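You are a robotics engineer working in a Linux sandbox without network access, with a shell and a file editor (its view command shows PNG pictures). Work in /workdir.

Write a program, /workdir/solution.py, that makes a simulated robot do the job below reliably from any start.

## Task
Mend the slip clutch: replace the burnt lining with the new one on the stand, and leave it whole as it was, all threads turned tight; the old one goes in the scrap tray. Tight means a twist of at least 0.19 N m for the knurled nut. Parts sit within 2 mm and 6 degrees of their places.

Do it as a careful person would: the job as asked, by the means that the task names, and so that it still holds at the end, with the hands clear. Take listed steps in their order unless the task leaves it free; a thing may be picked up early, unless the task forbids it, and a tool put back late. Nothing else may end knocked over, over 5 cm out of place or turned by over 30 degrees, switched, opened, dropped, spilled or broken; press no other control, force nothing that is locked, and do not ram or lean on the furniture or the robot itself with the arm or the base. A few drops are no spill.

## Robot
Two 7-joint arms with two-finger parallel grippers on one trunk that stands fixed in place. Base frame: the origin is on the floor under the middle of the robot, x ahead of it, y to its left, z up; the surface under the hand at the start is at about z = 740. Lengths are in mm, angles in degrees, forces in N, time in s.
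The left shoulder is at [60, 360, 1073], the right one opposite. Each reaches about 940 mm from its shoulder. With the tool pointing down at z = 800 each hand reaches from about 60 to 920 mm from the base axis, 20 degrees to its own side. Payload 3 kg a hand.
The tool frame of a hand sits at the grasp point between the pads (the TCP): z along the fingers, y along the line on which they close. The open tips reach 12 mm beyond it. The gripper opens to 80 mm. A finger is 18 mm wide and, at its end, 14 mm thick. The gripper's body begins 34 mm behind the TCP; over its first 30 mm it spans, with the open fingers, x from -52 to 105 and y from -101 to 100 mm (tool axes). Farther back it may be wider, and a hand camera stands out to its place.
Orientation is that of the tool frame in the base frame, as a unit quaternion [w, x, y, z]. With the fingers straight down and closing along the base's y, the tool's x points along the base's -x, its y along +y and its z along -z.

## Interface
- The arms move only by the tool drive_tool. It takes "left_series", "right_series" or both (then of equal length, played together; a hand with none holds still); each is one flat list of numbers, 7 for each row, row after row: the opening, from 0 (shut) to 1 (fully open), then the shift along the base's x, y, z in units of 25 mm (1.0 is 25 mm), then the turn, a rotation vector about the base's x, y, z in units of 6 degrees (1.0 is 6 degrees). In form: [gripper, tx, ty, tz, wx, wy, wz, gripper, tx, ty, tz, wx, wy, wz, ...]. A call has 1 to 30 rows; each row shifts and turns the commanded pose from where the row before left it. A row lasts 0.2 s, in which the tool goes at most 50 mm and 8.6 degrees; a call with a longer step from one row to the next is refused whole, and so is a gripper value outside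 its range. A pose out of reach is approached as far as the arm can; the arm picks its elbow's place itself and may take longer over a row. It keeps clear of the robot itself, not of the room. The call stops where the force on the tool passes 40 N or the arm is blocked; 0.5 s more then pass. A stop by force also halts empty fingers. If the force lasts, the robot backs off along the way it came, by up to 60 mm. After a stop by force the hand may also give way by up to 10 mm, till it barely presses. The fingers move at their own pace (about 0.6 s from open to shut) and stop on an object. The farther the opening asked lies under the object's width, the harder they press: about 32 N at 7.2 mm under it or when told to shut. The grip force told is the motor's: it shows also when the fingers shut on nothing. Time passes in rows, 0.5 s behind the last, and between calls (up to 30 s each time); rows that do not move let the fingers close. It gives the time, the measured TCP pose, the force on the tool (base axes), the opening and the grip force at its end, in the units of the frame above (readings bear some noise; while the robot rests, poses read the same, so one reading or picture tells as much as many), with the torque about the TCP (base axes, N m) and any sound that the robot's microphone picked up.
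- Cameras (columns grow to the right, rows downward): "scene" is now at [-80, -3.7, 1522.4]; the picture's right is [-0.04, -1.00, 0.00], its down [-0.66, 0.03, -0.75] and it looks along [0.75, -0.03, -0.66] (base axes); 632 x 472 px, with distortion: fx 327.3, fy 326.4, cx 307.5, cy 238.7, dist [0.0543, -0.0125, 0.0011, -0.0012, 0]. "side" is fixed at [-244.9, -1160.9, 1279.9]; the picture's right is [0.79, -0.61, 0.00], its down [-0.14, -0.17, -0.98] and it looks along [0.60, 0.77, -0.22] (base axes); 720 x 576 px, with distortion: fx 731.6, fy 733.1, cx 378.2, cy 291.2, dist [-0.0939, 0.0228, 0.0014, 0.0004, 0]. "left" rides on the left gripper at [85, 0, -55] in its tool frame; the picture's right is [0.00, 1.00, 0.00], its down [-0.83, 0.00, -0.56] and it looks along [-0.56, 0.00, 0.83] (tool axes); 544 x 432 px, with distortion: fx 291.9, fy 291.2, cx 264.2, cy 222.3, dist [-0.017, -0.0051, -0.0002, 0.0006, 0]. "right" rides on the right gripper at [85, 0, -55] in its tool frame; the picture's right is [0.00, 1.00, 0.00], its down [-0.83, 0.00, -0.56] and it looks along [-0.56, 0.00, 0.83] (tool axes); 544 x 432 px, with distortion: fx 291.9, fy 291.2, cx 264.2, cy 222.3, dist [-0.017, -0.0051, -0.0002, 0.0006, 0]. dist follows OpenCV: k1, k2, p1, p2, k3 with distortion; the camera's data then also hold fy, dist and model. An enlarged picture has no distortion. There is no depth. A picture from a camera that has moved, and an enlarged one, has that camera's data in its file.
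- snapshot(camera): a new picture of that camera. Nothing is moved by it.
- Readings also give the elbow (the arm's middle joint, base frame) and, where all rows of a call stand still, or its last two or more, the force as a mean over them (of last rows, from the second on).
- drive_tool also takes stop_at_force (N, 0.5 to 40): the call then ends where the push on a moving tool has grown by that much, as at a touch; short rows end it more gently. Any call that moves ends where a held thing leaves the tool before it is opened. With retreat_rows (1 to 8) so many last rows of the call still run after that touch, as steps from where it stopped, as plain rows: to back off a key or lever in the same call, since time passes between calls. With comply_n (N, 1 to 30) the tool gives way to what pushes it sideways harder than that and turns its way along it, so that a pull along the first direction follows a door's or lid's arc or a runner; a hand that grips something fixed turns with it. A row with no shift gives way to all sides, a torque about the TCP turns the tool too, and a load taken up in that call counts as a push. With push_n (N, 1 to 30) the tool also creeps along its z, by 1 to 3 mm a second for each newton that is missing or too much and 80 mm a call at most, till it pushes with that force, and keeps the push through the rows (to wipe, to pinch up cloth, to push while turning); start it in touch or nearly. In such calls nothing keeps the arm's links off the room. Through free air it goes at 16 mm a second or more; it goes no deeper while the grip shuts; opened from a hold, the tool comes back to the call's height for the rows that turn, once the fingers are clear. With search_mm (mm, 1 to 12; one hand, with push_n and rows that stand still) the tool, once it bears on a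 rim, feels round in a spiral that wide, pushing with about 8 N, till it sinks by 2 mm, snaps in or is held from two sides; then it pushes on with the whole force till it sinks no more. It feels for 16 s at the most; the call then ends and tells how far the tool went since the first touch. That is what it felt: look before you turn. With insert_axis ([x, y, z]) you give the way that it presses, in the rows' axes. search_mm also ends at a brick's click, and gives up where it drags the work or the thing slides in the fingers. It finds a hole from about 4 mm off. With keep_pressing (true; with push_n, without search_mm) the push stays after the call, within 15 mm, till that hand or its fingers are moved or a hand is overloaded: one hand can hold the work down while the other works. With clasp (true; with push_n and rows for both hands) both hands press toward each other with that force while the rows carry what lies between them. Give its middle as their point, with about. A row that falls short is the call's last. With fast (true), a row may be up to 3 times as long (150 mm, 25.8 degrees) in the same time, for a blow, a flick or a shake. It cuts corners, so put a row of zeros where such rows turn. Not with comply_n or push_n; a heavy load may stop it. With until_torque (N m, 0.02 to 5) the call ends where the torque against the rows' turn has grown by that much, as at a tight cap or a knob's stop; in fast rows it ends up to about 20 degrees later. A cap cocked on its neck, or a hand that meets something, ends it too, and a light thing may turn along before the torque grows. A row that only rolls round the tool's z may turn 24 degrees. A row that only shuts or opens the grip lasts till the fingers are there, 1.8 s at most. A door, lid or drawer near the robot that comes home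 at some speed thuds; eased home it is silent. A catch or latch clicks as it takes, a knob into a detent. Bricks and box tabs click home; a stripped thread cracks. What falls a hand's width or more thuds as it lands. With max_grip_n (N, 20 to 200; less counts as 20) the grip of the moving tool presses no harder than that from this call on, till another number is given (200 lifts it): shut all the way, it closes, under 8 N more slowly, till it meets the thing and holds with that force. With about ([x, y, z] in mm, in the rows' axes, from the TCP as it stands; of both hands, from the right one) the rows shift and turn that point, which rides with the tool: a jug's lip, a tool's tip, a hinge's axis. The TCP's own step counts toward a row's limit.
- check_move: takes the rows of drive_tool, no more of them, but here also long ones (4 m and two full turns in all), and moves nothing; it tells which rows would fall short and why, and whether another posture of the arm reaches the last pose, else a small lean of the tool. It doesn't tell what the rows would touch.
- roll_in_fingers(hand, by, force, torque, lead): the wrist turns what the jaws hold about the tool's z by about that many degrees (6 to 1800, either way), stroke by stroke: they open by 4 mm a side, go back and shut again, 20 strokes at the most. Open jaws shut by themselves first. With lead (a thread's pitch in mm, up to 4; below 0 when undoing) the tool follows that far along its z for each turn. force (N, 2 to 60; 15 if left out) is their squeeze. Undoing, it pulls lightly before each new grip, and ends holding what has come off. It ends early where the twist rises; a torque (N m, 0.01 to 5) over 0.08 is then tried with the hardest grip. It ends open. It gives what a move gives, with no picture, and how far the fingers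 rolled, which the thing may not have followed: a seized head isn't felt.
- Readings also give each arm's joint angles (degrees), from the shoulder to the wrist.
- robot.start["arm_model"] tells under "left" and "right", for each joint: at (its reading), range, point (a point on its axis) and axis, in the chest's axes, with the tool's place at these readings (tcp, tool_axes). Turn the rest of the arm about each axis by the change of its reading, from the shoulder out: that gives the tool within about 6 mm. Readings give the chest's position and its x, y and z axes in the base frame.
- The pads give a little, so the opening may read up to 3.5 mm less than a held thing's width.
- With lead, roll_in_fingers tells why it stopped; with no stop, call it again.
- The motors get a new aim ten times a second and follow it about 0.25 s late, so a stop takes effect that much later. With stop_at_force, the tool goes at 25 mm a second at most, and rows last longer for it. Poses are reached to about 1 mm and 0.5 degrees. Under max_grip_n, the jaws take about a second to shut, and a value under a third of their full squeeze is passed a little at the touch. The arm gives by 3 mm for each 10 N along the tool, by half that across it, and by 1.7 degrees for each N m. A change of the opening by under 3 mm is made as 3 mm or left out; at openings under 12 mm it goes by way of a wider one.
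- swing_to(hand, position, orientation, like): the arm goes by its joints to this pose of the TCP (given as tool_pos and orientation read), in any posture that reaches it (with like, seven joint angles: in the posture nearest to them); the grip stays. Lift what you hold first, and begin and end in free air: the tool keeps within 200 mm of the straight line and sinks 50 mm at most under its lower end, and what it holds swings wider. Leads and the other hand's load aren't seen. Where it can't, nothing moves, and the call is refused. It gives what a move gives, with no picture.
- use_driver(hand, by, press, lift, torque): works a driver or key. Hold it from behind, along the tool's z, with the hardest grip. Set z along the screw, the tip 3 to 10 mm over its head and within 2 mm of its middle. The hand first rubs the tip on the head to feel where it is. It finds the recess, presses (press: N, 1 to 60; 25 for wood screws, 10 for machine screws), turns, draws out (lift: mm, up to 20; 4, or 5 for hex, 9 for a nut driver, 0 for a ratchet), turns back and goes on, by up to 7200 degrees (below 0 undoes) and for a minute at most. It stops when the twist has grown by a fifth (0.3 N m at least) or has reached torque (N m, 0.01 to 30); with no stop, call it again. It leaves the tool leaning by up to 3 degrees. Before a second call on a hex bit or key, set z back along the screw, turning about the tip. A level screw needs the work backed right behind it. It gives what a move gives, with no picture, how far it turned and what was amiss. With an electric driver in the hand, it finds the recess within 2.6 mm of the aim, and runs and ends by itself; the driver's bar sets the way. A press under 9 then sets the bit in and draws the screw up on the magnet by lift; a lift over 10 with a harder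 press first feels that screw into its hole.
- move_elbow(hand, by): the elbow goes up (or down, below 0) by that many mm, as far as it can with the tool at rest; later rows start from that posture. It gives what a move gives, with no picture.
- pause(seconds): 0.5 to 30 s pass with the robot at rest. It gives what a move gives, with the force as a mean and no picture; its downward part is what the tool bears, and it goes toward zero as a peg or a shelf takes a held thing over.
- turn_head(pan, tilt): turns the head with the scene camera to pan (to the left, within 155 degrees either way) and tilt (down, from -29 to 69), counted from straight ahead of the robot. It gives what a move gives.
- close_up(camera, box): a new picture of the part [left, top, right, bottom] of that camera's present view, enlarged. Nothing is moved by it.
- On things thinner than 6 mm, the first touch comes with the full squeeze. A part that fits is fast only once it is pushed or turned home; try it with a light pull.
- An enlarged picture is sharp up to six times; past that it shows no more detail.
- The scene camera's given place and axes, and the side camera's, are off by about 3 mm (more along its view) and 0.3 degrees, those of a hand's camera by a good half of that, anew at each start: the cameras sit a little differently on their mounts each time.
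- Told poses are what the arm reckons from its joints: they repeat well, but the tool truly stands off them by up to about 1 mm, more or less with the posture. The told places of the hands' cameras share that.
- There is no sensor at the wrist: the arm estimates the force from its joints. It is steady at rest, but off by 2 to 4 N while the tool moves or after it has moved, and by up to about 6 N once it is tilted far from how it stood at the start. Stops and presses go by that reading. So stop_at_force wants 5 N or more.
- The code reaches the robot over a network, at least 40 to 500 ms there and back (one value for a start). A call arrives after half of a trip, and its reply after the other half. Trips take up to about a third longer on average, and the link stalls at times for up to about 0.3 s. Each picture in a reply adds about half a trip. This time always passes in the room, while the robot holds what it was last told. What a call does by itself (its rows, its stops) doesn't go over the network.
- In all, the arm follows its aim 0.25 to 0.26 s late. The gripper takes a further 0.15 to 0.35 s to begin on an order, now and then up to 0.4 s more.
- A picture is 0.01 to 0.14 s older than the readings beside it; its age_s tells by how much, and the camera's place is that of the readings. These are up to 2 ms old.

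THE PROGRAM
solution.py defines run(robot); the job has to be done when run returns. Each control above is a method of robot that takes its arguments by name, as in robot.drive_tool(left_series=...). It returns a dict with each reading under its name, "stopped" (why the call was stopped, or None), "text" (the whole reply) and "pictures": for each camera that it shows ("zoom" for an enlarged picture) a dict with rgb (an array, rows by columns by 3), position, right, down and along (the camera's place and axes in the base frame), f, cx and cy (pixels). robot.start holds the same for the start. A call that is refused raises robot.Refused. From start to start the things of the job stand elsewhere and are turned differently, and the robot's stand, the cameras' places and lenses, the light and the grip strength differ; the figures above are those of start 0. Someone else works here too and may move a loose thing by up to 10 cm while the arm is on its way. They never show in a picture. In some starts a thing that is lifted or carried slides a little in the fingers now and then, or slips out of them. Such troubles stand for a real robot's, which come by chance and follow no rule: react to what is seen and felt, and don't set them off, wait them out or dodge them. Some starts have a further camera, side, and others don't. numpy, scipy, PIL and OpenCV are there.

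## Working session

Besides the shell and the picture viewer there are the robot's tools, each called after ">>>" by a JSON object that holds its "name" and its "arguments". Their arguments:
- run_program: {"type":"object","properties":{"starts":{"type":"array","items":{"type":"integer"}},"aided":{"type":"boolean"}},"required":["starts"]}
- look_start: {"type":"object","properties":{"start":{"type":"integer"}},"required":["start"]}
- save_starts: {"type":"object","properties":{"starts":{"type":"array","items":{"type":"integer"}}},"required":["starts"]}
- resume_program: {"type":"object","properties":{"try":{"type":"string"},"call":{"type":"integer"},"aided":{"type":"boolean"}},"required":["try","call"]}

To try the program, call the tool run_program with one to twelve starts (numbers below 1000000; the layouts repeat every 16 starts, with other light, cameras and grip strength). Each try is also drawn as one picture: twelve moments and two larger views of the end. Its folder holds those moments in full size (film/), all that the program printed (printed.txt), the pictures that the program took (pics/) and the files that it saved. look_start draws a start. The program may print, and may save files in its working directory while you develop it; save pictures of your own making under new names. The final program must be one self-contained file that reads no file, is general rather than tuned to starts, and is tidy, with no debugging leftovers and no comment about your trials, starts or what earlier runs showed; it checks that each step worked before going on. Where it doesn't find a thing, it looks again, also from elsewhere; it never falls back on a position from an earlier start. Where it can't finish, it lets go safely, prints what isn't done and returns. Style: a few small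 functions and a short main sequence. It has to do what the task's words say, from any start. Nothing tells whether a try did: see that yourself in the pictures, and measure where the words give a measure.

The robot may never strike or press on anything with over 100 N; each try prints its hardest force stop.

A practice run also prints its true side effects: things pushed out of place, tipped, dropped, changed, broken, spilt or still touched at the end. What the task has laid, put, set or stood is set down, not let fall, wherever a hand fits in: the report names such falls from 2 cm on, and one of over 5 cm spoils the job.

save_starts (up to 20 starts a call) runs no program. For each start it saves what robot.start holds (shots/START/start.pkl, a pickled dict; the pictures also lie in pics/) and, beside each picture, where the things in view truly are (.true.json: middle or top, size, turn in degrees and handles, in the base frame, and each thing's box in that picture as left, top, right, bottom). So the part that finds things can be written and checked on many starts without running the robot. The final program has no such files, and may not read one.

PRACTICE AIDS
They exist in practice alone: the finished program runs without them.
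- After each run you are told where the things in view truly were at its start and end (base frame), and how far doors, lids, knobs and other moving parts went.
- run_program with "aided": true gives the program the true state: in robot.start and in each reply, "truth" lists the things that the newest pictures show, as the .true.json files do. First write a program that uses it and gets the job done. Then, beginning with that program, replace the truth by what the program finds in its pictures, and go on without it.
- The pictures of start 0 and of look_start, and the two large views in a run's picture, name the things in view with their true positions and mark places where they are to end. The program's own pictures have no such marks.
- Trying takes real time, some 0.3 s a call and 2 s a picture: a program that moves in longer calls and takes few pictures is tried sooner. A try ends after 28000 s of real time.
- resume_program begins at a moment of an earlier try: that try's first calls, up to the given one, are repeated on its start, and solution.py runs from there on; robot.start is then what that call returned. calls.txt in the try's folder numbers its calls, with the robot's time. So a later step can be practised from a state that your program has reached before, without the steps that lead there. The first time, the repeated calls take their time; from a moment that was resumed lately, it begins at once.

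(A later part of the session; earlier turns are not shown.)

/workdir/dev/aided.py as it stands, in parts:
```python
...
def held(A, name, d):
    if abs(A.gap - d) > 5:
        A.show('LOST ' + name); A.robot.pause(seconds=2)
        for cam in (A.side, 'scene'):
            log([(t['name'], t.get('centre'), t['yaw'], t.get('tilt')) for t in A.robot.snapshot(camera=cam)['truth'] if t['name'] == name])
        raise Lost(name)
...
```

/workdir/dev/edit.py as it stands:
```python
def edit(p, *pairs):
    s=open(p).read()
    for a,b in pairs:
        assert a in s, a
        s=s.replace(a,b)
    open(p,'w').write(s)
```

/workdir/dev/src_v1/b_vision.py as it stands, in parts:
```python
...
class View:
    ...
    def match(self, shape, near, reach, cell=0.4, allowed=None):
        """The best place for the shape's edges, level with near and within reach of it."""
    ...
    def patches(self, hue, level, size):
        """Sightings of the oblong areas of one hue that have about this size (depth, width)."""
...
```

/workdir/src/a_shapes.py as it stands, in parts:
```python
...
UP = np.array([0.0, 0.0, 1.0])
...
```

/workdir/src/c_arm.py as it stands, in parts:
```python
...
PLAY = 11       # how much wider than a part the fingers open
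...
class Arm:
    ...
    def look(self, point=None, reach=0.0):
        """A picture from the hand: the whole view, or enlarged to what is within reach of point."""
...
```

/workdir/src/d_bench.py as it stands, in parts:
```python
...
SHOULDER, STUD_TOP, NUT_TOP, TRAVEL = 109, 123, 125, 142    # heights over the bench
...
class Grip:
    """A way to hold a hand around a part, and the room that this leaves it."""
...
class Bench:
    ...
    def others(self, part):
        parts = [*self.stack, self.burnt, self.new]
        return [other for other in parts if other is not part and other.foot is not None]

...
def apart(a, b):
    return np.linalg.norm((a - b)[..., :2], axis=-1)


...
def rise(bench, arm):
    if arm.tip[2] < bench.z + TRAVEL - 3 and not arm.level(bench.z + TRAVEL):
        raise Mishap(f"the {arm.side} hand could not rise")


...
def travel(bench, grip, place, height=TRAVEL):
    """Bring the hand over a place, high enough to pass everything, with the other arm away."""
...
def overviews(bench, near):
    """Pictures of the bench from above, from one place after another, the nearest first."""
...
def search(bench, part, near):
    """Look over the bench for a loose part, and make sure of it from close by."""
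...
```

```bash
cd /workdir && cat src/c_arm.py src/d_bench.py
```

```text
# ---------------------------------------------------------------- arms

CAMERA_MOUNT = np.array([85.0, 0.0, -55.0])
PLAY = 11       # how much wider than a part the fingers open


class Mishap(Exception):
    """A step went wrong."""


def hand_pose(yaw, lean):
    """Fingers down and camera on the far side, then leant so that they point towards yaw."""
    return turn("z", yaw) * turn("y", -lean) * turn("x", 180)


def lean_of(rotation):
    return 5 * round(np.degrees(np.arccos(min(1.0, -rotation.apply(UP)[2]))) / 5)


def tip_offset(rotation):
    """From the TCP to the lowest spot of the pads: their end's middle, or a corner when leant."""
    return rotation.apply([9 * (1 - min(lean_of(rotation), 45) / 45) ** 2 - 9, 0, 12])


class Arm:
    """One arm with its hand and camera. Places are those of the fingertips."""

    def __init__(self, robot, side):
        self.robot, self.side = robot, side
        self.outward = 1 if side == "left" else -1
        self.shoulder = np.array([60, 360 * self.outward, 1073])
        self.read(robot.start)
        self.aim, self.pose, self.opening = self.tcp, self.rotation, self.gap
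        self.load, self.grasp = None, None      # the part in the fingers, and how it was taken
        self.lens = robot.start["pictures"][side]
        self.lens_axes = self.rotation.inv().as_matrix() @ View(self.lens).axes
        self.bias = self.tcp + self.rotation.apply(CAMERA_MOUNT) - self.lens["position"]
        self.error = camera_error(View(self.lens, self.bias), self.tcp, self.rotation, self.gap)

    def read(self, reply):
        self.tcp = np.array(reply[self.side + "_tool_pos"])
        self.rotation = Rotation.from_quat(np.roll(reply[self.side + "_orientation"], -1))
        self.gap = reply[self.side + "_finger_gap"]
        return reply

    @property
    def tip(self):
        return self.aim + tip_offset(self.pose)

    @property
    def yaw(self):
        x, y, _ = self.pose.apply([0, 1, 0])
        return self.unwound(np.degrees(np.arctan2(x, -y)), self.tip)

    def bearing(self, place, swing):
        """The yaw that lies outward by swing from the line from the shoulder to place."""
        x, y, _ = place - self.shoulder
        return np.degrees(np.arctan2(y, x)) + self.outward * swing

    def unwound(self, yaw, place):
        """The same yaw, counted the way round that the wrist can turn."""
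        middle = self.bearing(place, 130)
        return middle + wrap(yaw - middle, 360)

    def reaches(self, tip, pose):
        """Whether the wrist stays within the length of upper arm and forearm."""
        along = pose.apply(UP)
        flange = tip - tip_offset(pose) - 207 * along - self.shoulder
        return np.hypot(np.linalg.norm(np.cross(flange, along)) - 88, flange @ along) < 712

    def drive(self, path, **options):
        """Lead the TCP through these places and poses, one a row. True if it got all the way."""
        for first in range(0, len(path), 30):
            series = []
            for aim, pose in path[first:first + 30]:
                shift = np.round(aim - self.aim, 1)     # the robot counts in tenths
                spin = (pose * self.pose.inv()).as_rotvec(degrees=True)
                series += np.r_[self.opening / 80, shift / 25, spin / 6].tolist()
                self.aim, self.pose = self.aim + shift, pose
            reply = self.read(self.robot.drive_tool(**{self.side + "_series": series}, **options))
            short = "out of reach" in reply["text"]
            if short or "the measured one" in reply["text"]:
                self.pose = self.rotation
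            if short or reply["stopped"]:
                self.aim = self.tcp
                return False
        return True

    def move(self, tip, yaw=None, lean=None, step=35.0, sway=0.0, **options):
        """Go straight there. With sway, circle ever less on the way, which undoes friction."""
        yaws = self.yaw, self.yaw if yaw is None else self.unwound(yaw, tip)
        leans = lean_of(self.pose), lean_of(self.pose) if lean is None else lean
        shift = tip - tip_offset(hand_pose(yaws[1], leans[1])) - self.aim
        rows = max(np.linalg.norm(shift) / step, np.hypot(np.ptp(yaws), np.ptp(leans)) / 7, sway * 19)
        path = []
        for row, share in enumerate(np.linspace(0, 1, int(rows) + 2)[1:]):
            aside = turn("z", 60 * row).apply([sway * (1 - share), 0, 0])
            pose = hand_pose(np.interp(share, (0, 1), yaws), np.interp(share, (0, 1), leans))
            path.append((self.aim + share * shift + aside, pose))
        return self.drive(path, **options)

    def level(self, z, step=25.0, **options):
        return self.move(np.array([*self.tip[:2], z]), step=step, **options)

    def feel(self, z, force=8, step=2.5, sway=0.0):
        """Go to height z unless something is met on the way. True if something was."""
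        return not self.level(z, step, sway=sway, stop_at_force=force)

    def grip(self, opening):
        self.opening = opening
        self.drive([(self.aim, self.pose)])

    def holds(self):
        return self.load is not None and abs(self.gap - self.load.shape.width) < 4

    def release(self):
        self.grip(self.load.shape.width + PLAY)
        self.load = None

    def roll(self, **options):
        """Turn what lies between the fingers, stroke by stroke. True if that ended early."""
        reply = self.read(self.robot.roll_in_fingers(hand=self.side, **options))
        self.aim, self.pose, self.opening = self.tcp, self.rotation, self.gap
        return bool(reply["stopped"])

    def look(self, point=None, reach=0.0):
        """A picture from the hand: the whole view, or enlarged to what is within reach of point."""
        if point is None:
            picture = self.robot.snapshot(camera=self.side)["pictures"][self.side]
        else:
            whole = View(self.lens)
            whole.eye = self.tcp + self.rotation.apply(CAMERA_MOUNT + self.error)
            whole.axes = self.rotation.as_matrix() @ self.lens_axes
            corners = whole.pixels(point + circle(reach)[:, :3])
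            size = np.array(whole.rgb.shape[1::-1])
            low = np.clip(corners.min(0), 0, size - 60)
            box = np.r_[low, np.clip(corners.max(0), low + 60, size)].astype(int)
            picture = self.robot.close_up(camera=self.side, box=box.tolist())["pictures"]["zoom"]
        view = View(picture, self.bias + self.rotation.apply(self.error))
        self.rotation = Rotation.from_matrix(view.axes @ self.lens_axes.T)
        self.tcp = view.eye - self.rotation.apply(CAMERA_MOUNT + self.error)
        return view


# ---------------------------------------------------------------- the bench

SHOULDER, STUD_TOP, NUT_TOP, TRAVEL = 109, 123, 125, 142    # heights over the bench
LEAN = 45
SWING = 35      # a leaning hand points this far outward, so that the wrist stays bent
ROOM = 12       # the gap that the hand likes to keep from other things


@dataclass(eq=False)
class Part:
    name: str
    shape: Shape
    seat: float                 # height over the bench at which its underside rests on the shaft
    bite: float = 0.0           # how far over its underside the fingertips take it
    foot: np.ndarray = None     # where the middle of its underside was last known to be
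    yaw: float = 0.0
    slot: np.ndarray = None     # where it waits on the ribbed board


@dataclass
class Grip:
    """A way to hold a hand around a part, and the room that this leaves it."""
    arm: Arm
    yaw: float
    lean: float
    room: float = ROOM


class Bench:
    """The two arms and what has been found out about the things in front of them."""

    def __init__(self, robot):
        self.left, self.right = self.arms = Arm(robot, "left"), Arm(robot, "right")
        self.z = BENCH
        self.clutch = self.board = self.tray = self.stand = None
        self.nut = Part("knurled nut", NUT, 119, bite=7)
        self.stack = [self.nut, Part("keyed washer", WASHER, 102), Part("spring", SPRING, 78, bite=9),
                      Part("pressure plate", PLATE, 70), Part("upper lining", LINING, 64),
                      Part("sprocket", SPROCKET, 56)]
        self.burnt, self.new = Part("burnt lining", LINING, 50), Part("new lining", LINING, 50)

    def shaft(self, height):
        return np.array([*self.clutch.top[:2], self.z + height])

    def on_shaft(self, part):
        return apart(part.foot, self.clutch.top) < 9

    def shaft_grip(self):
        """The leaning left hand, with a tooth of the sprocket pointing at each finger."""
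        yaw = self.left.bearing(self.clutch.top, SWING + 5)
        return Grip(self.left, yaw + wrap(self.clutch.yaw - yaw, SPROCKET.period), LEAN)

    def others(self, part):
        parts = [*self.stack, self.burnt, self.new]
        return [other for other in parts if other is not part and other.foot is not None]

    def obstacles(self, part, foot):
        """What stands around the part at foot, as boxes (middle of the top, yaw, depth, width)."""
        boxes = [(self.shaft(NUT_TOP), 0, 50, 50), (self.shaft(14), self.clutch.yaw, 80, 110),
                 (self.board.top, self.board.yaw, 160, 230)]
        if not self.in_tray(foot):
            boxes.append((self.tray.top, self.tray.yaw, 120, 160))
        if self.stand is not None:
            boxes.append((self.stand - 16 * UP, 0, 100, 100))
            if apart(self.stand, foot) > 9:
                boxes.append((self.stand + 8 * UP, 0, 30, 30))
        return boxes + [(other.foot + UP * other.shape.height, 0, *[0.9 * other.shape.width] * 2)
                        for other in self.others(part)]

    def in_tray(self, place):
        x, y, _ = turn("z", -self.tray.yaw).apply(place - self.tray.top)
        return abs(x) < 50 and abs(y) < 70


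def apart(a, b):
    return np.linalg.norm((a - b)[..., :2], axis=-1)


@cache
def hand_points(opening, outward):
    """Points that fill the open hand: pads, fingers, body, plug, camera and wrist (tool axes)."""
    blocks = [(-9, 9, 0, opening / 2 + 14, -5, 12), (-11, 11, 0, opening / 2 + 26, -34, -14),
              (-22, 22, 0, 103, -100, -34), (-52, -30, 0, 20, -81, -42), (70, 105, 0, 20, -85, -45),
              (-50, 50, 0, 50, -200, -105), (-55, 55, -88 * outward, 55, -200, -160)]
    return np.array([point for x0, x1, y, half, z0, z1 in blocks for point in product(*(
        np.linspace(a, b, int((b - a) / 14) + 2) for a, b in ((x0, x1), (y - half, y + half), (z0, z1))))])


def room_for(bench, part, foot, arm, yaw, lean):
    """That grip on the part at foot, with the gap to whatever rises above it; -1 if out of reach."""
    pose = hand_pose(yaw, lean)
    if not all(arm.reaches(np.array([*foot[:2], z]), pose) for z in (foot[2] - 7, bench.z + TRAVEL)):
        return Grip(arm, yaw, lean, -1)
    points = foot - tip_offset(pose) + pose.apply(hand_points(part.shape.width + PLAY, arm.outward))
    room = 3 * ROOM
    for top, box_yaw, depth, width in bench.obstacles(part, foot):
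        if top[2] > foot[2] + 4:
            x, y, z = turn("z", -box_yaw).apply(points - top).T
            outside = np.maximum([abs(x) - depth / 2, abs(y) - width / 2, z], 0)
            room = min(room, np.linalg.norm(outside, axis=0).min())
    return Grip(arm, yaw, lean, room)


def grips(bench, part, foot, arms, leans=range(0, 46, 5)):
    """The grips that these arms can take on the part at foot, the roomiest and easiest first."""
    ranked = []
    for arm, lean in product(arms, leans):
        easiest = SWING if lean > 30 else 10
        for swing in range(25, 56, 5) if lean > 30 else range(-10, 56 if lean else 170, 10):
            yaw = arm.bearing(foot, swing)
            if part.shape is SPROCKET:
                yaw += wrap(part.yaw - yaw, SPROCKET.period)
            grip = room_for(bench, part, foot, arm, yaw, lean)
            if grip.room >= 0:
                ranked.append((lean / 8 + abs(swing - easiest) / 100 - min(grip.room, ROOM), grip))
    return [grip for _, grip in sorted(ranked, key=lambda entry: entry[0])]


def meeting_place(bench, part, lean):
    """A free spot on the bench where one hand can leave a part for the other."""
    def room(spot):
        left = room_for(bench, part, spot, bench.left, bench.left.bearing(spot, SWING), LEAN)
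        right = [room_for(bench, part, spot, bench.right, bench.right.bearing(spot, swing), lean)
                 for swing in (0, 40)]
        return min(left.room, max(grip.room for grip in right))

    spots = [bench.shaft(0) + [x, y, 0] for x in range(-100, -190, -20) for y in range(-160, 90, 20)]
    return max(spots, key=room)


def rise(bench, arm):
    if arm.tip[2] < bench.z + TRAVEL - 3 and not arm.level(bench.z + TRAVEL):
        raise Mishap(f"the {arm.side} hand could not rise")


def rest(bench, arm):
    home = np.array([600, 430 * arm.outward, bench.z + 220])
    if apart(arm.tip, home) > 30:
        rise(bench, arm)
        arm.move(home, arm.bearing(home, SWING), 0)


def travel(bench, grip, place, height=TRAVEL):
    """Bring the hand over a place, high enough to pass everything, with the other arm away."""
    arm = grip.arm
    rest(bench, bench.right if arm is bench.left else bench.left)
    rise(bench, arm)
    if not arm.move(np.array([*place[:2], bench.z + height]), grip.yaw, grip.lean):
        raise Mishap(f"the {arm.side} hand did not get over {np.round(place[:2])}")


# ---------------------------------------------------------------- finding things

def overviews(bench, near):
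    """Pictures of the bench from above, from one place after another, the nearest first."""
    rows = (720, (330, 110, -130)), (620, (450, 200, -20, -300)), (830, (480, 230, -100, -330))
    places = [np.array([x, y, 0.0]) for x, ys in rows for y in ys]
    for place in sorted(places, key=lambda place: apart(place, near) + 3 * abs(place[0] - 720)):
        arm = bench.left if place[1] > 0 else bench.right
        arm.opening = 0 if arm.load else 80
        travel(bench, Grip(arm, arm.bearing(place, 25), 30), place, 230)
        yield arm.look()


def find_patch(bench, name, near, hue, height, size):
    for view in overviews(bench, near):
        for seen in view.patches(hue, bench.z + height, size):
            if apart(seen.top, view.eye) < 170:
                return seen, view
    raise Mishap(f"the {name} is nowhere to be seen")


def find_tray(bench):
    near = bench.tray.top if bench.tray else bench.shaft(0) - [0, 250, 0]
    seen, view = find_patch(bench, "scrap tray", near, 357, TRAY.height, (120, 160))
    bench.tray = view.match(TRAY, seen.top, 15, 1.5)


def find_board(bench):
    """Find the ribbed board and give each part its slot; those lying on it have moved with it."""
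    near = bench.board.top if bench.board else bench.shaft(0) + [0, 250, 0]
    bench.board, _ = find_patch(bench, "ribbed board", near, 38, 15, (160, 230))
    layout = (45, 85), (45, 22), (45, -40), (-38, 76), (-38, 0), (-38, -76)
    for part, (x, y) in zip(bench.stack, layout):
        slot = bench.board.top + turn("z", bench.board.yaw).apply([x, y, 0])
        if part.slot is not None and apart(part.foot, part.slot) < 15:
            part.foot = part.foot + slot - part.slot
        part.slot = slot


def survey(bench):
    bench.clutch, _ = find_patch(bench, "clutch", np.array([720, 100, 0]), 222, 10, (80, 110))
    for part in [*bench.stack, bench.burnt]:
        part.foot = bench.shaft(part.seat)
    find_board(bench)
    find_tray(bench)
    search(bench, bench.new, bench.tray.top)


def right_colour(bench, view, part, seen):
    """Sound linings are orange and the burnt one is not; other parts go by their shape alone."""
    if part.shape is not LINING:
        return True
    red, _, blue = np.median(view.colours(seen.top + circle(18)[None, :, :3])[0], axis=0)
    return (red > 1.6 * blue + 5) != (part is bench.burnt)


def sight(view, shape, near, reach, rises=(0,), lean=0.1):
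    """The best fit of a shape around near, tried at several heights."""
    rough = max((view.match(shape, near + UP * rise, reach) for rise in rises), key=lambda s: s.score)
    return view.refine(shape, rough, 3.0, lean)


def inspect(bench, arm, part):
    """Look closely at where the part should be, from over it. True if it is there."""
    shape, on_shaft = part.shape, bench.on_shaft(part)
    if on_shaft:
        top, enough = bench.shaft(part.seat + shape.height), 0.55
        view = arm.look(top + 10 * UP, shape.width / 2 + 14)
        seen = sight(view, shape, top, 10)
        if seen.score < enough:
            seen = sight(view, shape, top, 7, np.arange(0, STUD_TOP + 3 - part.seat, 3), 10)
    else:
        top, enough = part.foot + UP * shape.height, 0.7
        arm.feel(max(top[2] + 25, bench.z + 48), 10, 5)
        view = arm.look(top, shape.width / 2 + 16)
        seen = sight(view, shape, top, 15, (-6, -3, 0, 3, 6))
        if seen.score < enough:
            seen = view.refine(shape, seen, 5.0, 15)
    if seen.score < enough or not right_colour(bench, view, part, seen):
        return False
    part.foot = seen.top - UP * shape.height
    if shape.period:
        keyed = on_shaft and shape.period == 180
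        part.yaw += wrap((bench.clutch.yaw if keyed else seen.yaw) - part.yaw, shape.period)
    if part is bench.new and abs(part.foot[2] - bench.z - 26) < 5:
        bench.stand = part.foot
    return True


def search(bench, part, near):
    """Look over the bench for a loose part, and make sure of it from close by."""
    taken = [other.foot for other in bench.others(part)]

    def free(grid):
        return np.all([apart(grid, foot) > 15 for foot in taken], axis=0)

    for view in overviews(bench, near):
        middle = np.array([view.eye[0] + 40, view.eye[1], bench.z + part.shape.height])
        seen = max((view.match(part.shape, middle + UP * z, 220, 1.0, free) for z in (2, 14, 26)),
                   key=lambda s: s.score)
        if seen.score > 0.4 and right_colour(bench, view, part, seen):
            part.foot, part.yaw = seen.top - UP * part.shape.height, seen.yaw
            for grip in grips(bench, part, part.foot, bench.arms)[:1]:
                travel(bench, grip, part.foot)
                if inspect(bench, grip.arm, part):
                    return
            taken.append(seen.top)
    raise Mishap(f"the {part.name} is nowhere to be seen within reach")
```

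```bash
cd /workdir && cat src/e_job.py dev/debug.py build.sh dev/sum.sh dev/seg.sh dev/edit.py
```

```text
# ---------------------------------------------------------------- handling parts

def check_hold(arm):
    if not arm.holds():
        raise Mishap(f"the {arm.load.name} is not in the fingers")


def lift(grip, part, z):
    """Shut the fingers on the part and pull it lightly up to z. True if it came along."""
    arm = grip.arm
    arm.load, arm.grasp = part, grip
    arm.grip(0)
    check_hold(arm)
    stuck = arm.feel(z, 10, 3)
    check_hold(arm)
    return not stuck


def pick(bench, grip, part):
    arm = grip.arm
    arm.opening = part.shape.width + PLAY
    travel(bench, grip, part.foot)
    if not inspect(bench, arm, part):
        raise Mishap(f"the {part.name} is not where it was")
    level = part.foot[2] + part.bite
    arm.move(np.array([*part.foot[:2], arm.tip[2]]))
    arm.feel(level - 8, 7)
    if arm.tip[2] > level + 2.5:
        raise Mishap(f"the fingers do not get down beside the {part.name}")
    arm.level(max(arm.tip[2] + 0.8, level - 0.5))
    if not lift(grip, part, bench.z + TRAVEL if bench.on_shaft(part) else level + 20):
        raise Mishap(f"the {part.name} does not come away")


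def put(bench, grip, place):
    arm, part = grip.arm, grip.arm.load
    level = place[2] + part.bite
    travel(bench, grip, place)
    landed = arm.feel(level + 18, 10, 5) or arm.feel(level - 11, 7)
    check_hold(arm)
    if not landed or arm.tip[2] > level + 7:
        raise Mishap(f"there is no place for the {part.name} there")
    arm.level(arm.tip[2] + 1)
    arm.release()
    part.foot, part.yaw = place, part.yaw + grip.yaw - arm.grasp.yaw
    if not inspect(bench, arm, part):
        raise Mishap(f"the {part.name} does not lie where it was put")


def skew(bench, grip, part):
    """By how much the part, taken with this grip, would arrive turned at the shaft."""
    return wrap(part.yaw - grip.yaw + bench.shaft_grip().yaw - bench.clutch.yaw, 180)


def lay_down(bench, arm):
    """Put the load on its slot, or else on a meeting place. True if that is where it belongs."""
    part, lean = arm.load, arm.grasp.lean
    if arm is bench.right:
        place = meeting_place(bench, part, lean)
        grip = grips(bench, part, place, [arm], [lean])[0]
    else:
        place = meeting_place(bench, part, 10) if part.slot is None else part.slot
        grip = Grip(arm, arm.bearing(place, SWING), lean)
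        if lean == 0 and part.shape.period:
            grip.yaw += wrap(-skew(bench, arm.grasp, part) - 45, part.shape.period) + 45
    put(bench, grip, place)
    return arm is bench.left


def line_up(bench, arm, height):
    """See the load and the stud in one picture, and bring the load's underside to height over the
    shaft. Returns where the fingertips would be with that underside on the bench."""
    check_hold(arm)
    part, shape = arm.load, arm.load.shape
    top = arm.tip + UP * (shape.height - part.bite)
    stud = bench.shaft(STUD_TOP)
    view = arm.look((top + stud) / 2, shape.width / 2 + 14)
    held = sight(view, shape, top, 7, (-3, 0), 10)
    stud = view.refine(STUD, view.match(STUD, stud, 3, 0.25), 0.1)
    if held.score < 0.6 or held.lean.magnitude() > 0.1:
        raise Mishap(f"the {part.name} has shifted in the fingers")
    if stud.score > 0.6:
        bench.clutch.top = stud.top
    yaw = arm.yaw + (wrap(bench.clutch.yaw - held.yaw, shape.period) if shape.period else 0)
    x, y, z = arm.tip + bench.shaft(height + shape.height) - held.top
    arm.move(np.array([x, y, max(z, arm.tip[2] - 4)]), yaw)
    arm.feel(z)
    return z - height


def slide_on(bench, arm):
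    """Thread the load on the shaft and down to its seat, lining it up anew whenever it catches."""
    part = arm.load
    mouth = STUD_TOP if part is bench.nut else SHOULDER
    line_up(bench, arm, mouth + 6)
    for _ in range(6):
        zero = line_up(bench, arm, mouth + 1)
        if not arm.feel(zero + mouth - 5.5, 12, 0.3, sway=1.5):
            arm.feel(zero + part.seat - 8, 8, 1.5)
        check_hold(arm)
        if arm.tip[2] < zero + part.seat + 1.8:
            return
        arm.level(zero + mouth + 6, 4)
    raise Mishap(f"the {part.name} does not go down the shaft")


# ---------------------------------------------------------------- the nut

PITCH = 1.5
TORQUE = 0.4


def touch_nut(bench):
    """The height of the nut's top, by touch; the hand is left open around the nut."""
    arm = bench.left
    arm.opening = 0
    travel(bench, Grip(arm, 0, 0), bench.axis, TRAVEL + 5)
    arm.grip(0)
    if not arm.feel(bench.z + NUT_TOP - 10):
        raise Mishap("the nut was not felt where it was seen")
    top = arm.tip[2]
    arm.level(top + 4)
    arm.grip(NUT.width + PLAY)
    arm.feel(top - 10)
    return top


def gauge(bench):
    """Take the shaft's place from the tight nut, and the bench's height from a touch on it."""
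    arm, top = bench.left, bench.shaft(NUT_TOP)
    travel(bench, Grip(arm, 0, 0), top)
    seen = sight(arm.look(top, 35), NUT, top, 12)
    if seen.score < 0.55:
        raise Mishap("the nut is not seen on the clutch")
    bench.clutch.top = bench.axis = seen.top
    bench.z = touch_nut(bench) - NUT_TOP


def twist(bench, way, torque):
    """Turn the nut on (1) or off (-1) by some strokes. True if they ended early."""
    arm = bench.left
    return arm.roll(by=1800 * way, force=25, torque=torque, lead=PITCH * way)


def unscrew(bench):
    """Turn the nut off, and end with it in the left hand."""
    arm = bench.left
    for _ in range(8):
        if touch_nut(bench) > bench.z + bench.nut.seat + NUT.height - 1.5:
            if lift(Grip(arm, 0, 0), bench.nut, bench.z + TRAVEL):
                return
            arm.release()
            touch_nut(bench)
        twist(bench, -1, 0.6)
        arm.grip(NUT.width + PLAY)
    raise Mishap("the nut does not come off")


# ---------------------------------------------------------------- the job

def park(bench, part):
    """Take the part from wherever it is towards the place where it waits. True once it is there."""
    choice = [bench.shaft_grip()] if bench.on_shaft(part) else grips(bench, part, part.foot, bench.arms)
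    if part is bench.nut and bench.on_shaft(part):
        unscrew(bench)
    else:
        pick(bench, choice[0], part)
    return lay_down(bench, choice[0].arm)


def scrap(bench, part):
    """Bring the part a step nearer to the scrap tray. True once it lies in it."""
    if not bench.in_tray(part.foot):
        choice = grips(bench, part, part.foot, [bench.right], range(0, 16, 5))
        if bench.on_shaft(part) or not choice or choice[0].room < ROOM / 2:
            park(bench, part)
            return False
        pick(bench, choice[0], part)
        put(bench, Grip(bench.right, 0, choice[0].lean), bench.tray.top - 36 * UP)
    find_tray(bench)
    return bench.in_tray(part.foot)


def mount(bench, part):
    """Bring the part a step nearer to its seat on the shaft. True once it sits there."""
    arm, at_shaft = bench.left, bench.shaft_grip()

    def fits(grip):
        roomy = grip.room > (ROOM if part.slot is None else 3)
        return roomy and (part.shape.period != 180 or abs(skew(bench, grip, part)) < 8)

    if not bench.on_shaft(part):
        choice = [grip for grip in grips(bench, part, part.foot, [arm], [LEAN]) if fits(grip)]
        if not choice:
            park(bench, part)
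            return False
        pick(bench, min(choice, key=lambda grip: abs(skew(bench, grip, part)) / 3 - min(grip.room, ROOM)), part)
        travel(bench, at_shaft, bench.shaft(0), TRAVEL + part.bite)
        slide_on(bench, arm)
        arm.release()
        part.foot = bench.shaft(part.seat)
    travel(bench, at_shaft, part.foot)
    if not inspect(bench, arm, part):
        raise Mishap(f"the {part.name} is not seen on the shaft")
    if part.foot[2] > bench.z + part.seat + 3:
        park(bench, part)
        return False
    return True


def tighten(bench, nut):
    """Turn the nut on till it takes the torque. True if it is then as low as it was at first."""
    down = touch_nut(bench) < bench.z + NUT_TOP + 1
    return twist(bench, 1, TORQUE) and down


def recover(bench, part):
    """Take stock after a mishap: put the part down if it is still held, else look for it."""
    for arm in bench.arms:
        if arm.load:
            arm.grip(0)
            part.foot = np.array([*arm.tip[:2], bench.z])
            if not arm.holds():
                arm.release()
        arm.feel(max(arm.tip[2], bench.z + TRAVEL), 20, 5)
    find_board(bench)
    find_tray(bench)
    for arm in bench.arms:
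        if arm.load:
            return lay_down(bench, arm)
    if bench.on_shaft(part):
        travel(bench, bench.shaft_grip(), bench.shaft(0))
        if inspect(bench, bench.left, part):
            return
    search(bench, part, part.foot)


def persist(bench, step, part):
    """Repeat a step till it is done, taking stock after each mishap."""
    trouble = None
    for _ in range(10):
        try:
            if trouble:
                recover(bench, part)
                trouble = None
            if step(bench, part):
                return
        except Mishap as mishap:
            trouble = mishap
    raise trouble or Mishap("it does not succeed")


def run(robot):
    bench = Bench(robot)
    survey(bench)
    gauge(bench)
    for part in bench.stack:
        persist(bench, park, part)
    persist(bench, scrap, bench.burnt)
    for part in [bench.new, *bench.stack[::-1]]:
        persist(bench, mount, part)
    persist(bench, tighten, bench.nut)
    rest(bench, bench.left)


# ======== debug wrapper
import traceback as _tb, time as _time
np.set_printoptions(precision=1, suppress=True, linewidth=250)
_LOG = open('log.txt', 'w'); _S = dict(n=0, clock=0, depth=0, pic=0, truth={})
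def _log(*a): print(f"{_S['n']:3d} {_S['clock']:4.0f}" + ' ' * _S['depth'], *a, file=_LOG, flush=True)
def _fmt(v):
    if isinstance(v, Part): return v.name
    if isinstance(v, Arm): return v.side
    if isinstance(v, Grip): return f'{v.arm.side}({v.yaw:.0f},{v.lean:.0f}) room {v.room:.0f}'
    if isinstance(v, Sighting): return f'<{np.array2string(v.top, precision=2)} yaw {v.yaw:.1f} s {v.score:.2f} lean {v.lean.as_rotvec(degrees=True)[:2]}>'
    if isinstance(v, Rotation): return f'({np.degrees(np.arctan2(*(v.apply([0,1,0])[:2]*[1,-1]))):.0f},{lean_of(v):.0f})'
    if isinstance(v, tuple): return ' '.join(map(_fmt, v))
    if isinstance(v, float): return f'{v:.1f}'
    if isinstance(v, (np.ndarray, bool, np.bool_, int, str)): return str(v) if np.size(v) < 5 else ''
    return ''
def _trace(name, before=True):
    f = globals().get(name)
    if f is None: return
    def g(*a, **k):
        if before: _log(name.upper(), _fmt(a))
        _S['depth'] += 1
        try: r = f(*a, **k)
        except Exception as e:
            if not getattr(e, 'told', 0): _log('!!', repr(e)); e.told = 1
            raise
        finally: _S['depth'] -= 1
        if r is not None: _log(name, '->', _fmt(r))
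        return r
    globals()[name] = g
for _n in 'survey gauge unscrew park scrap mount screw_on search pick put tighten let_go fetch set_nut stand_up flip strip recover'.split(): _trace(_n)
for _n in 'find_patch inspect meeting_place line_up touch_nut'.split(): _trace(_n, False)
_refine, _match = View.refine, View.match
def _r(self, shape, *a, **k):
    r = _refine(self, shape, *a, **k); _log('refine', shape.width, _fmt(r), 'rough %.2f' % a[0].score); return r
def _m(self, shape, near, reach, cell=0.4, *a, **k):
    r = _match(self, shape, near, reach, cell, *a, **k)
    if cell > .6: _log('match', shape.width, _fmt(r))
    return r
View.refine, View.match = _r, _m
class _Robot:
    def __init__(s, r): s.r = r; s.start = r.start; s.Refused = r.Refused
    def __getattr__(s, name):
        def f(**k):
            _S['n'] += 1
            r = getattr(s.r, name)(**k); _S['clock'] = r.get('clock', _S['clock'])
            if 'clock' in r:
                h = k.get('hand') or ('left' if 'left_series' in k else 'right')
                R = Rotation.from_quat(np.roll(r[h + '_orientation'], -1))
                ex = [l[:150] for l in r['text'].split('\n') if not l.startswith(('left_', 'right_', 'chest', 'head pan', 'clock', 'left joints', 'right joints')) and 'as much as was asked' not in l]
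                _log('.', h[0], r[h + '_tool_pos'] + tip_offset(R), _fmt(R), 'gap', r[h + '_finger_gap'], 'f', r[h + '_ft_force'], np.round(r[h + '_joint angles']).astype(int), 'STOP' * bool(r['stopped']))
                if ex: _log('>>', ex)
            else: _log('pic', name, k.get('camera'))
            for t in r.get('truth', []):
                if 'centre' in t:
                    key = (t['name'], tuple(t['centre']), t['yaw'], t['tilt'])
                    if key not in _S['truth']: _S['truth'][key] = 1; _log('T', *key)
            return r
        return f
_run = run
def run(robot):
    t = _time.process_time(); w = _Robot(robot)
    try: _run(w)
    except Exception as e:
        _log('CRASH', _tb.format_exc()); print('crash', repr(e))
        w.pause(seconds=2)
        for c in ('left', 'right', 'scene'): w.snapshot(camera=c)
    _log('END cpu', _time.process_time() - t)
#!/bin/sh
cd /workdir; cat src/*.py > solution.py
[ "$1" = final ] || cat dev/debug.py $1 >> solution.py
python3 -c "import ast; ast.parse(open('solution.py').read())"; date
#!/bin/sh
# mishaps of each run
for d in runs/$1_*; do echo "== $d"; grep '!!\|>> .*\(sound\|reach\|block\|left the\|slid\|slip\)' $d/log.txt | cut -c1-${2:-130} | sed 's/  */ /g' | head -${3:-12}; done
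#!/bin/sh
# seg.sh RUN FROM TO
awk -v a=$2 -v b=$3 '$1>=a && $1<=b' runs/$1/log.txt | grep -v " pic \|inspect -> True\|find_patch\|match 200" | sed 's/  */ /g; s/\[ /[/g; s/ \]/]/g; s/, / /g; s/\[[-0-9 ]*\] *\(STOP\)\?$/\1/; s/^ *\([0-9]*\) [0-9]* /\1 /' | cut -c1-${4:-125}
def edit(p, *pairs):
    s=open(p).read()
    for a,b in pairs:
        assert a in s, a
        s=s.replace(a,b)
    open(p,'w').write(s)
```

```bash
cd /workdir && python3 - <<'E'
import sys; sys.path.insert(0,'dev')
from edit import edit
edit('dev/debug.py',("and 'as much as was asked' not in l]","and 'as much as was asked' not in l and 'stops so far' not in l]"))
E
for s in 1 6; do echo == $s; grep "40 N" runs/017_start$s/log.txt | grep -v "^.*>> \['stops so far" | cut -c1-230 | head -4; done; dev/seg.sh 017_start1 132 146 160 | grep -v "stops so far" | head -40
```

```text
== 1
== 6
132 refine 39 <[789.6 149.22 847.78] yaw 0.1 s 0.94 lean [0. -0.]> rough 0.97
133 . l [788.2 148.4 881.6] (26,45) gap 51.2 f [-1.6 2.8 0.4] 
134 . l [788.9 148.8 833.4] (26,45) gap 51.2 f [-1.7 0.6 -1.1] 
135 . l [788.7 148.9 841.4] (26,45) gap 51.2 f [-2.9 2.7 -1.8] 
136 . l [788.7 149. 841.1] (26,45) gap 38.4 f [-3.1 2.6 -1.8] 
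137 . l [789.1 149.1 881.2] (26,45) gap 38.4 f [-1.6 3.2 -0.9] 
137 T keyed washer (790.0 150.0 885.0) -90.0 0
137 PUT left(38,45) room 12 [804.7 401.9 755.]
138 . l [803.7 401.8 881.] (38,45) gap 38.4 f [-0.1 1.4 -1.2] 
138 T keyed washer (805.0 403.0 885.0) -78.0 0
139 . l [804. 401.5 772.9] (38,45) gap 38.4 f [-1.3 1.4 0.1] 
139 T keyed washer (805.0 403.0 777.0) -78.0 0
140 . l [804.6 401.5 754.8] (38,45) gap 38.4 f [-0.7 2.2 -0.8] STOP
140 T keyed washer (806.0 403.0 759.0) -78.0 0
141 . l [803.3 401.2 755.4] (38,45) gap 38.4 f [-0.1 1.8 1.3] STOP
141 T keyed washer (805.0 402.0 759.0) -78.0 0
142 . l [803.1 401.5 755.3] (38,45) gap 50.6 f [-0.9 1.5 -0.8] 
142 T keyed washer (805.0 403.0 758.0) -78.0 0
143 . l [803.1 402.1 787.9] (38,45) gap 50.6 f [-1.5 1.4 -0.8] 
144 refine 39 <[804.35 402.09 761.69] yaw 12.2 s 0.99 lean [-0. -0.]> rough 0.92
144 park -> True
144 PARK spring
144 PICK left(26,45) room 12 spring
145 . l [803.1 401.2 880.9] (38,45) gap 42.2 f [-0.4 2.3 -0.5] 
146 . l [789.2 150.2 881.5] (26,45) gap 42.2 f [-0.9 2.2 -0.3] 
```

```bash
cd /workdir && grep "^14[01] .*>>" runs/017_start1/log.txt | cut -c1-700; grep -n "40 N" runs/017_start6/log.txt | head -2 | cut -c1-500;  grep "^635 .*>>" runs/017_start6/log.txt | cut -c1-600; ls runs/017_start1; sed -n 139,143p runs/017_start1/calls.txt | cut -c1-300
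```

```text
141  631   >> ['stops so far: 1, the hardest at 40 N', 'stopped in row 1 (left hand): the force on the tool passed its limit at 40 N (the readings are from after the stop); the commanded pose is now the mea']
221:140  526   >> ['stops so far: 1, the hardest at 40 N', 'stopped in row 9 (left hand): the force on the tool passed its limit at 40 N (the readings are from after the stop); the commanded pose is now the mea']
224:141  527   >> ['stops so far: 1, the hardest at 40 N']
635 1379   >> ['stops so far: 2, the hardest at 40 N', 'stopped in row 16 (left hand): the force on the tool passed its limit at 40 N (the readings are from after the stop); the commanded pose is now the me']
calls.txt
film
film.png
log.txt
pics
printed.txt
solution.py
139 627.0 s drive_tool
140 629.7 s drive_tool
141 630.6 s drive_tool
142 631.8 s drive_tool
143 633.9 s drive_tool
```

```bash
cd /workdir && dev/seg.sh 017_start6 137 143 160 | grep -v "stops so far" | head -20; dev/seg.sh 017_start6 630 637 160 | grep -v "stops so far" | head -20; grep "^14[01] " runs/017_start1/log.txt | cut -c1-200; cat runs/017_start1/printed.txt | head; grep -c "" runs/017_*/printed.txt
```

```text
137 . l [789.4 100.1 882.1] (26,45) gap 38.5 f [-0.4 -0.9 1.1] 
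137 T keyed washer (790.0 100.0 886.0) -90.0 0
137 PUT left(34,45) room 12 [806. 352.8 755.2]
138 . l [806.1 352.8 881.9] (34,45) gap 38.5 f [0.6 -1.8 0.9] 
138 T keyed washer (806.0 353.0 886.0) -81.0 0
139 . l [806.1 352.5 773.4] (34,45) gap 38.5 f [0.8 -2.4 0.9] 
139 T keyed washer (807.0 352.0 777.0) -81.0 0
140 . l [807. 352.4 755.1] (34,45) gap 38.5 f [0.2 -1.9 1.4] STOP
140 T keyed washer (807.0 353.0 759.0) -81.0 0
141 . l [807. 352.5 755.9] (34,45) gap 38.5 f [0.4 -1.9 1.6] 
141 T keyed washer (807.0 353.0 760.0) -81.0 0
142 . l [807. 352.5 756.] (34,45) gap 50.5 f [0.4 -1.8 2.1] 
142 T keyed washer (807.0 353.0 758.0) -81.0 0
143 . l [806.5 353.1 788.1] (34,45) gap 50.5 f [1.0 -0.7 2.3] 
630 . l [723. 327.3 881.6] (33,45) gap 58.2 f [0.2 0.3 1.9] 
631 . l [722.1 328. 882.] (33,45) gap 58.2 f [0.4 0.0 2.7] 
632 . l [721.7 327.4 788.6] (33,45) gap 58.2 f [-0.5 0.0 3.3] 
633 refine 47 <[722.07 327.46 761.8] yaw -0.0 s 0.92 lean [0. 0.]> rough 0.90
634 . l [721.7 327.6 788.5] (33,45) gap 58.2 f [-0.5 -0.1 3.1] 
635 . l [721.5 327.7 755.3] (33,45) gap 58.2 f [0.0 -0.8 4.3] STOP
635 T knurled nut (807.0 416.0 763.0) -152.0 0
636 . l [721.8 327.1 756.2] (33,45) gap 58.2 f [0.7 -0.6 3.4] 
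637 . l [721.8 327.1 756.2] (33,45) gap 46.2 f [0.8 -0.6 3.4] 
140  630   . l [804.6 401.5 754.8] (38,45) gap 38.4 f [-0.7, 2.2, -0.8] [  9  54 -16  89 -81  16 -62] STOP
140  630   T keyed washer (806.0, 403.0, 759.0) -78.0 0
141  631   . l [803.3 401.2 755.4] (38,45) gap 38.4 f [-0.1, 1.8, 1.3] [ 10  54 -16  89 -82  16 -61] STOP
141  631   >> ['stops so far: 1, the hardest at 40 N', 'stopped in row 1 (left hand): the force on the tool passed its limit at 40 N (the readings are from after the stop); the commanded pose is now t
141  631   T keyed washer (805.0, 402.0, 759.0) -78.0 0
runs/017_start0/printed.txt:1
runs/017_start1/printed.txt:0
runs/017_start11/printed.txt:0
runs/017_start3/printed.txt:0
runs/017_start4/printed.txt:0
runs/017_start6/printed.txt:1
runs/017_start7/printed.txt:1
runs/017_start8/printed.txt:1
```

```bash
cd /workdir && python3 - <<'E'
import sys; sys.path.insert(0,'dev')
from edit import edit
edit('src/c_arm.py',
('''class Mishap(Exception):
    """A step went wrong."""
''','''class Failure(Exception):
    """The job cannot go on."""


class Mishap(Failure):
    """A step went wrong, but may be tried again."""
'''),
('''    def read(self, reply):
''','''    def call(self, control, **options):
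        try:
            return getattr(self.robot, control)(**options)
        except self.robot.Refused as refusal:
            raise Mishap(f"{control} was refused: {refusal}") from refusal

    def read(self, reply):
'''),
('''            series = []
            for aim, pose in path[first:first + 30]:
                shift = np.round(aim - self.aim, 1)     # the robot counts in tenths
                spin = (pose * self.pose.inv()).as_rotvec(degrees=True)
                series += np.r_[self.opening / 80, shift / 25, spin / 6].tolist()
                self.aim, self.pose = self.aim + shift, pose
            reply = self.read(self.robot.drive_tool(**{self.side + "_series": series}, **options))
            short = "out of reach" in reply["text"]
            if short or "the measured one" in reply["text"]:
                self.pose = self.rotation
            if short or reply["stopped"]:
                self.aim = self.tcp
                return False
''','''            series, aim, pose = [], self.aim, self.pose
            for next_aim, next_pose in path[first:first + 30]:
                shift = np.round(next_aim - aim, 1)     # the robot counts in tenths
                spin = (next_pose * pose.inv()).as_rotvec(degrees=True)
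                series += np.r_[np.clip(self.opening / 80, 0, 1), shift / 25, spin / 6].tolist()
                aim, pose = aim + shift, next_pose
            reply = self.read(self.call("drive_tool", **{self.side + "_series": series}, **options))
            short = "out of reach" in reply["text"]
            self.aim = aim
            self.pose = self.rotation if short or "the measured one" in reply["text"] else pose
            if short or reply["stopped"]:
                self.aim = self.tcp
                return False
'''),
('def feel(self, z, force=8, step=2.5, sway=0.0):','def feel(self, z, force=8, step=1.5, sway=0.0):'),
('self.robot.roll_in_fingers(hand=self.side, **options)','self.call("roll_in_fingers", hand=self.side, **options)'),
('self.robot.snapshot(camera=self.side)','self.call("snapshot", camera=self.side)'),
('self.robot.close_up(camera=self.side, box=box.tolist())','self.call("close_up", camera=self.side, box=box.tolist())'),
)
edit('src/d_bench.py',
('''        self.clutch = self.board = self.tray = self.stand = None
''','''        self.clutch = self.board = self.tray = None     # sightings
        self.stand = None       # where the new lining lay at first
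        self.axis = None        # where the upright left hand finds the shaft
'''),
('''        yield arm.look()
''','''        yield arm, arm.look()
'''),
('''    for view in overviews(bench, near):
        for seen in view.patches(hue, bench.z + height, size):
            if apart(seen.top, view.eye) < 170:
                return seen, view
    raise Mishap(''','''    for _, view in overviews(bench, near):
        for seen in view.patches(hue, bench.z + height, size):
            if apart(seen.top, view.eye) < 170:
                return seen, view
    raise Failure('''),
('''def sight(view, shape, near, reach, rises=(0,), lean=0.1):
    """The best fit of a shape around near, tried at several heights."""
    rough = max((view.match(shape, near + UP * rise, reach) for rise in rises), key=lambda s: s.score)
''','''def sight(view, shape, near, reach, rises=(0,), lean=0.1, line=UP):
    """The best fit of a shape around near, tried at several heights along a line."""
    rough = best_of(view.match(shape, near + line * rise / line[2], reach) for rise in rises)
'''),
('''def right_colour(''','''def best_of(sightings):
    return max(sightings, key=lambda seen: seen.score)


def right_colour('''),
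)
s=open('src/d_bench.py').read()
s=s[:s.index('def search(')]+'''def search(bench, part, near):
    """Look over the bench for a loose part, and make sure of it in an enlarged picture."""
    def free(grid):
        pixels = view.pixels(grid)
        return np.all([apart(pixels, view.pixels(top)) > 15 for top in taken], axis=0)

    shape = part.shape
    for arm, view in overviews(bench, near):
        taken = [other.foot + UP * other.shape.height for other in bench.others(part)]
        middle = np.array([view.eye[0] + 40, view.eye[1], bench.z + shape.height])
        for _ in range(3):
            rough = best_of(view.match(shape, middle + UP * z, 220, 1.0, free) for z in (2, 14, 26))
            taken.append(rough.top)
            if rough.score > 0.4 and right_colour(bench, view, part, rough):
                rises = np.arange(-4, 36, 4) + middle[2] - rough.top[2]
                close = arm.look(rough.top, shape.width / 2 + 16)
                seen = sight(close, shape, rough.top, 6, rises, 3, view.eye - rough.top)
                if seen.score > 0.6 and apart(seen.top, bench.clutch.top) > 25:
                    part.foot, part.yaw = seen.top - UP * shape.height, seen.yaw
                    return
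    raise Failure(f"the {part.name} is nowhere to be seen")
'''
open('src/d_bench.py','w').write(s)
edit('src/e_job.py',
('''    held = sight(view, shape, top, 7, (-3, 0), 10)
''','''    held = sight(view, shape, top, 7, (-3, 0), 1)
'''),
('held.score < 0.6 or held.lean.magnitude() > 0.1:','held.score < 0.65:'),
('''    arm.opening = 0
    travel(bench, Grip(arm, 0, 0), bench.axis, TRAVEL + 5)
''','''    travel(bench, Grip(arm, 0, 0), bench.axis, TRAVEL + 5)
'''),
('''    arm.opening = part.shape.width + PLAY
    travel(bench, grip, part.foot)
''','''    rise(bench, arm)
    arm.opening = part.shape.width + PLAY
    travel(bench, grip, part.foot)
'''),
)
E
grep -h -B3 "line_up ->" runs/017_start{1,3,4,11}/log.txt | grep refine | grep -v "refine 12" | sed 's/  */ /g' | awk '{for(i=1;i<=NF;i++) if($i=="s") print $(match($0,/^ /)?5:4), $4, $(i+1)}' | awk '{print $2,$3}' | sort | awk '{a[$1]=a[$1]" "$2} END{for(k in a) print k, a[k]}'
```

```text
(no output)
```

```bash
cd /workdir && grep -n "class Failure\|def best_of\|def call\|held.score" src/*.py | head; grep -h "refine" runs/017_start{1,3,4,11}/log.txt | grep -v "lean \[ *-\?0\. *-\?0\.\]" | sed 's/  */ /g' | sed 's/.*refine \([0-9.]*\) .* s \([0-9.]*\) lean.*/\1 \2/' | sort | awk '{a[$1]=a[$1]" "$2} END{for(k in a) print k, a[k]}' | cut -c1-200
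```

```text
src/c_arm.py:9:class Failure(Exception):
src/c_arm.py:46:    def call(self, control, **options):
src/d_bench.py:204:def best_of(sightings):
src/e_job.py:83:    if held.score < 0.65:
31.5  0.83 0.84 0.87 0.88 0.90 0.91 0.92 0.94
37  0.93 0.95 0.96 0.97 0.97 0.97 0.98
47  0.20 0.21 0.22 0.24 0.29 0.30 0.33 0.36 0.36 0.43 0.46 0.47 0.57 0.57 0.57 0.79 0.80 0.80 0.80 0.82 0.82 0.90 0.91 0.91 0.92 0.92 0.92 0.92 0.92 0.92 0.92 0.92 0.92 0.92 0.93 0.93 0.93 0.93 0.94 0
39  0.88 0.91 0.92 0.92 0.92 0.93 0.95 0.96
50  0.94 0.94 0.95 0.95 0.96 0.97 0.97 0.97
60  0.96 0.97 0.97 0.97 0.98 0.98 0.99 0.99
```

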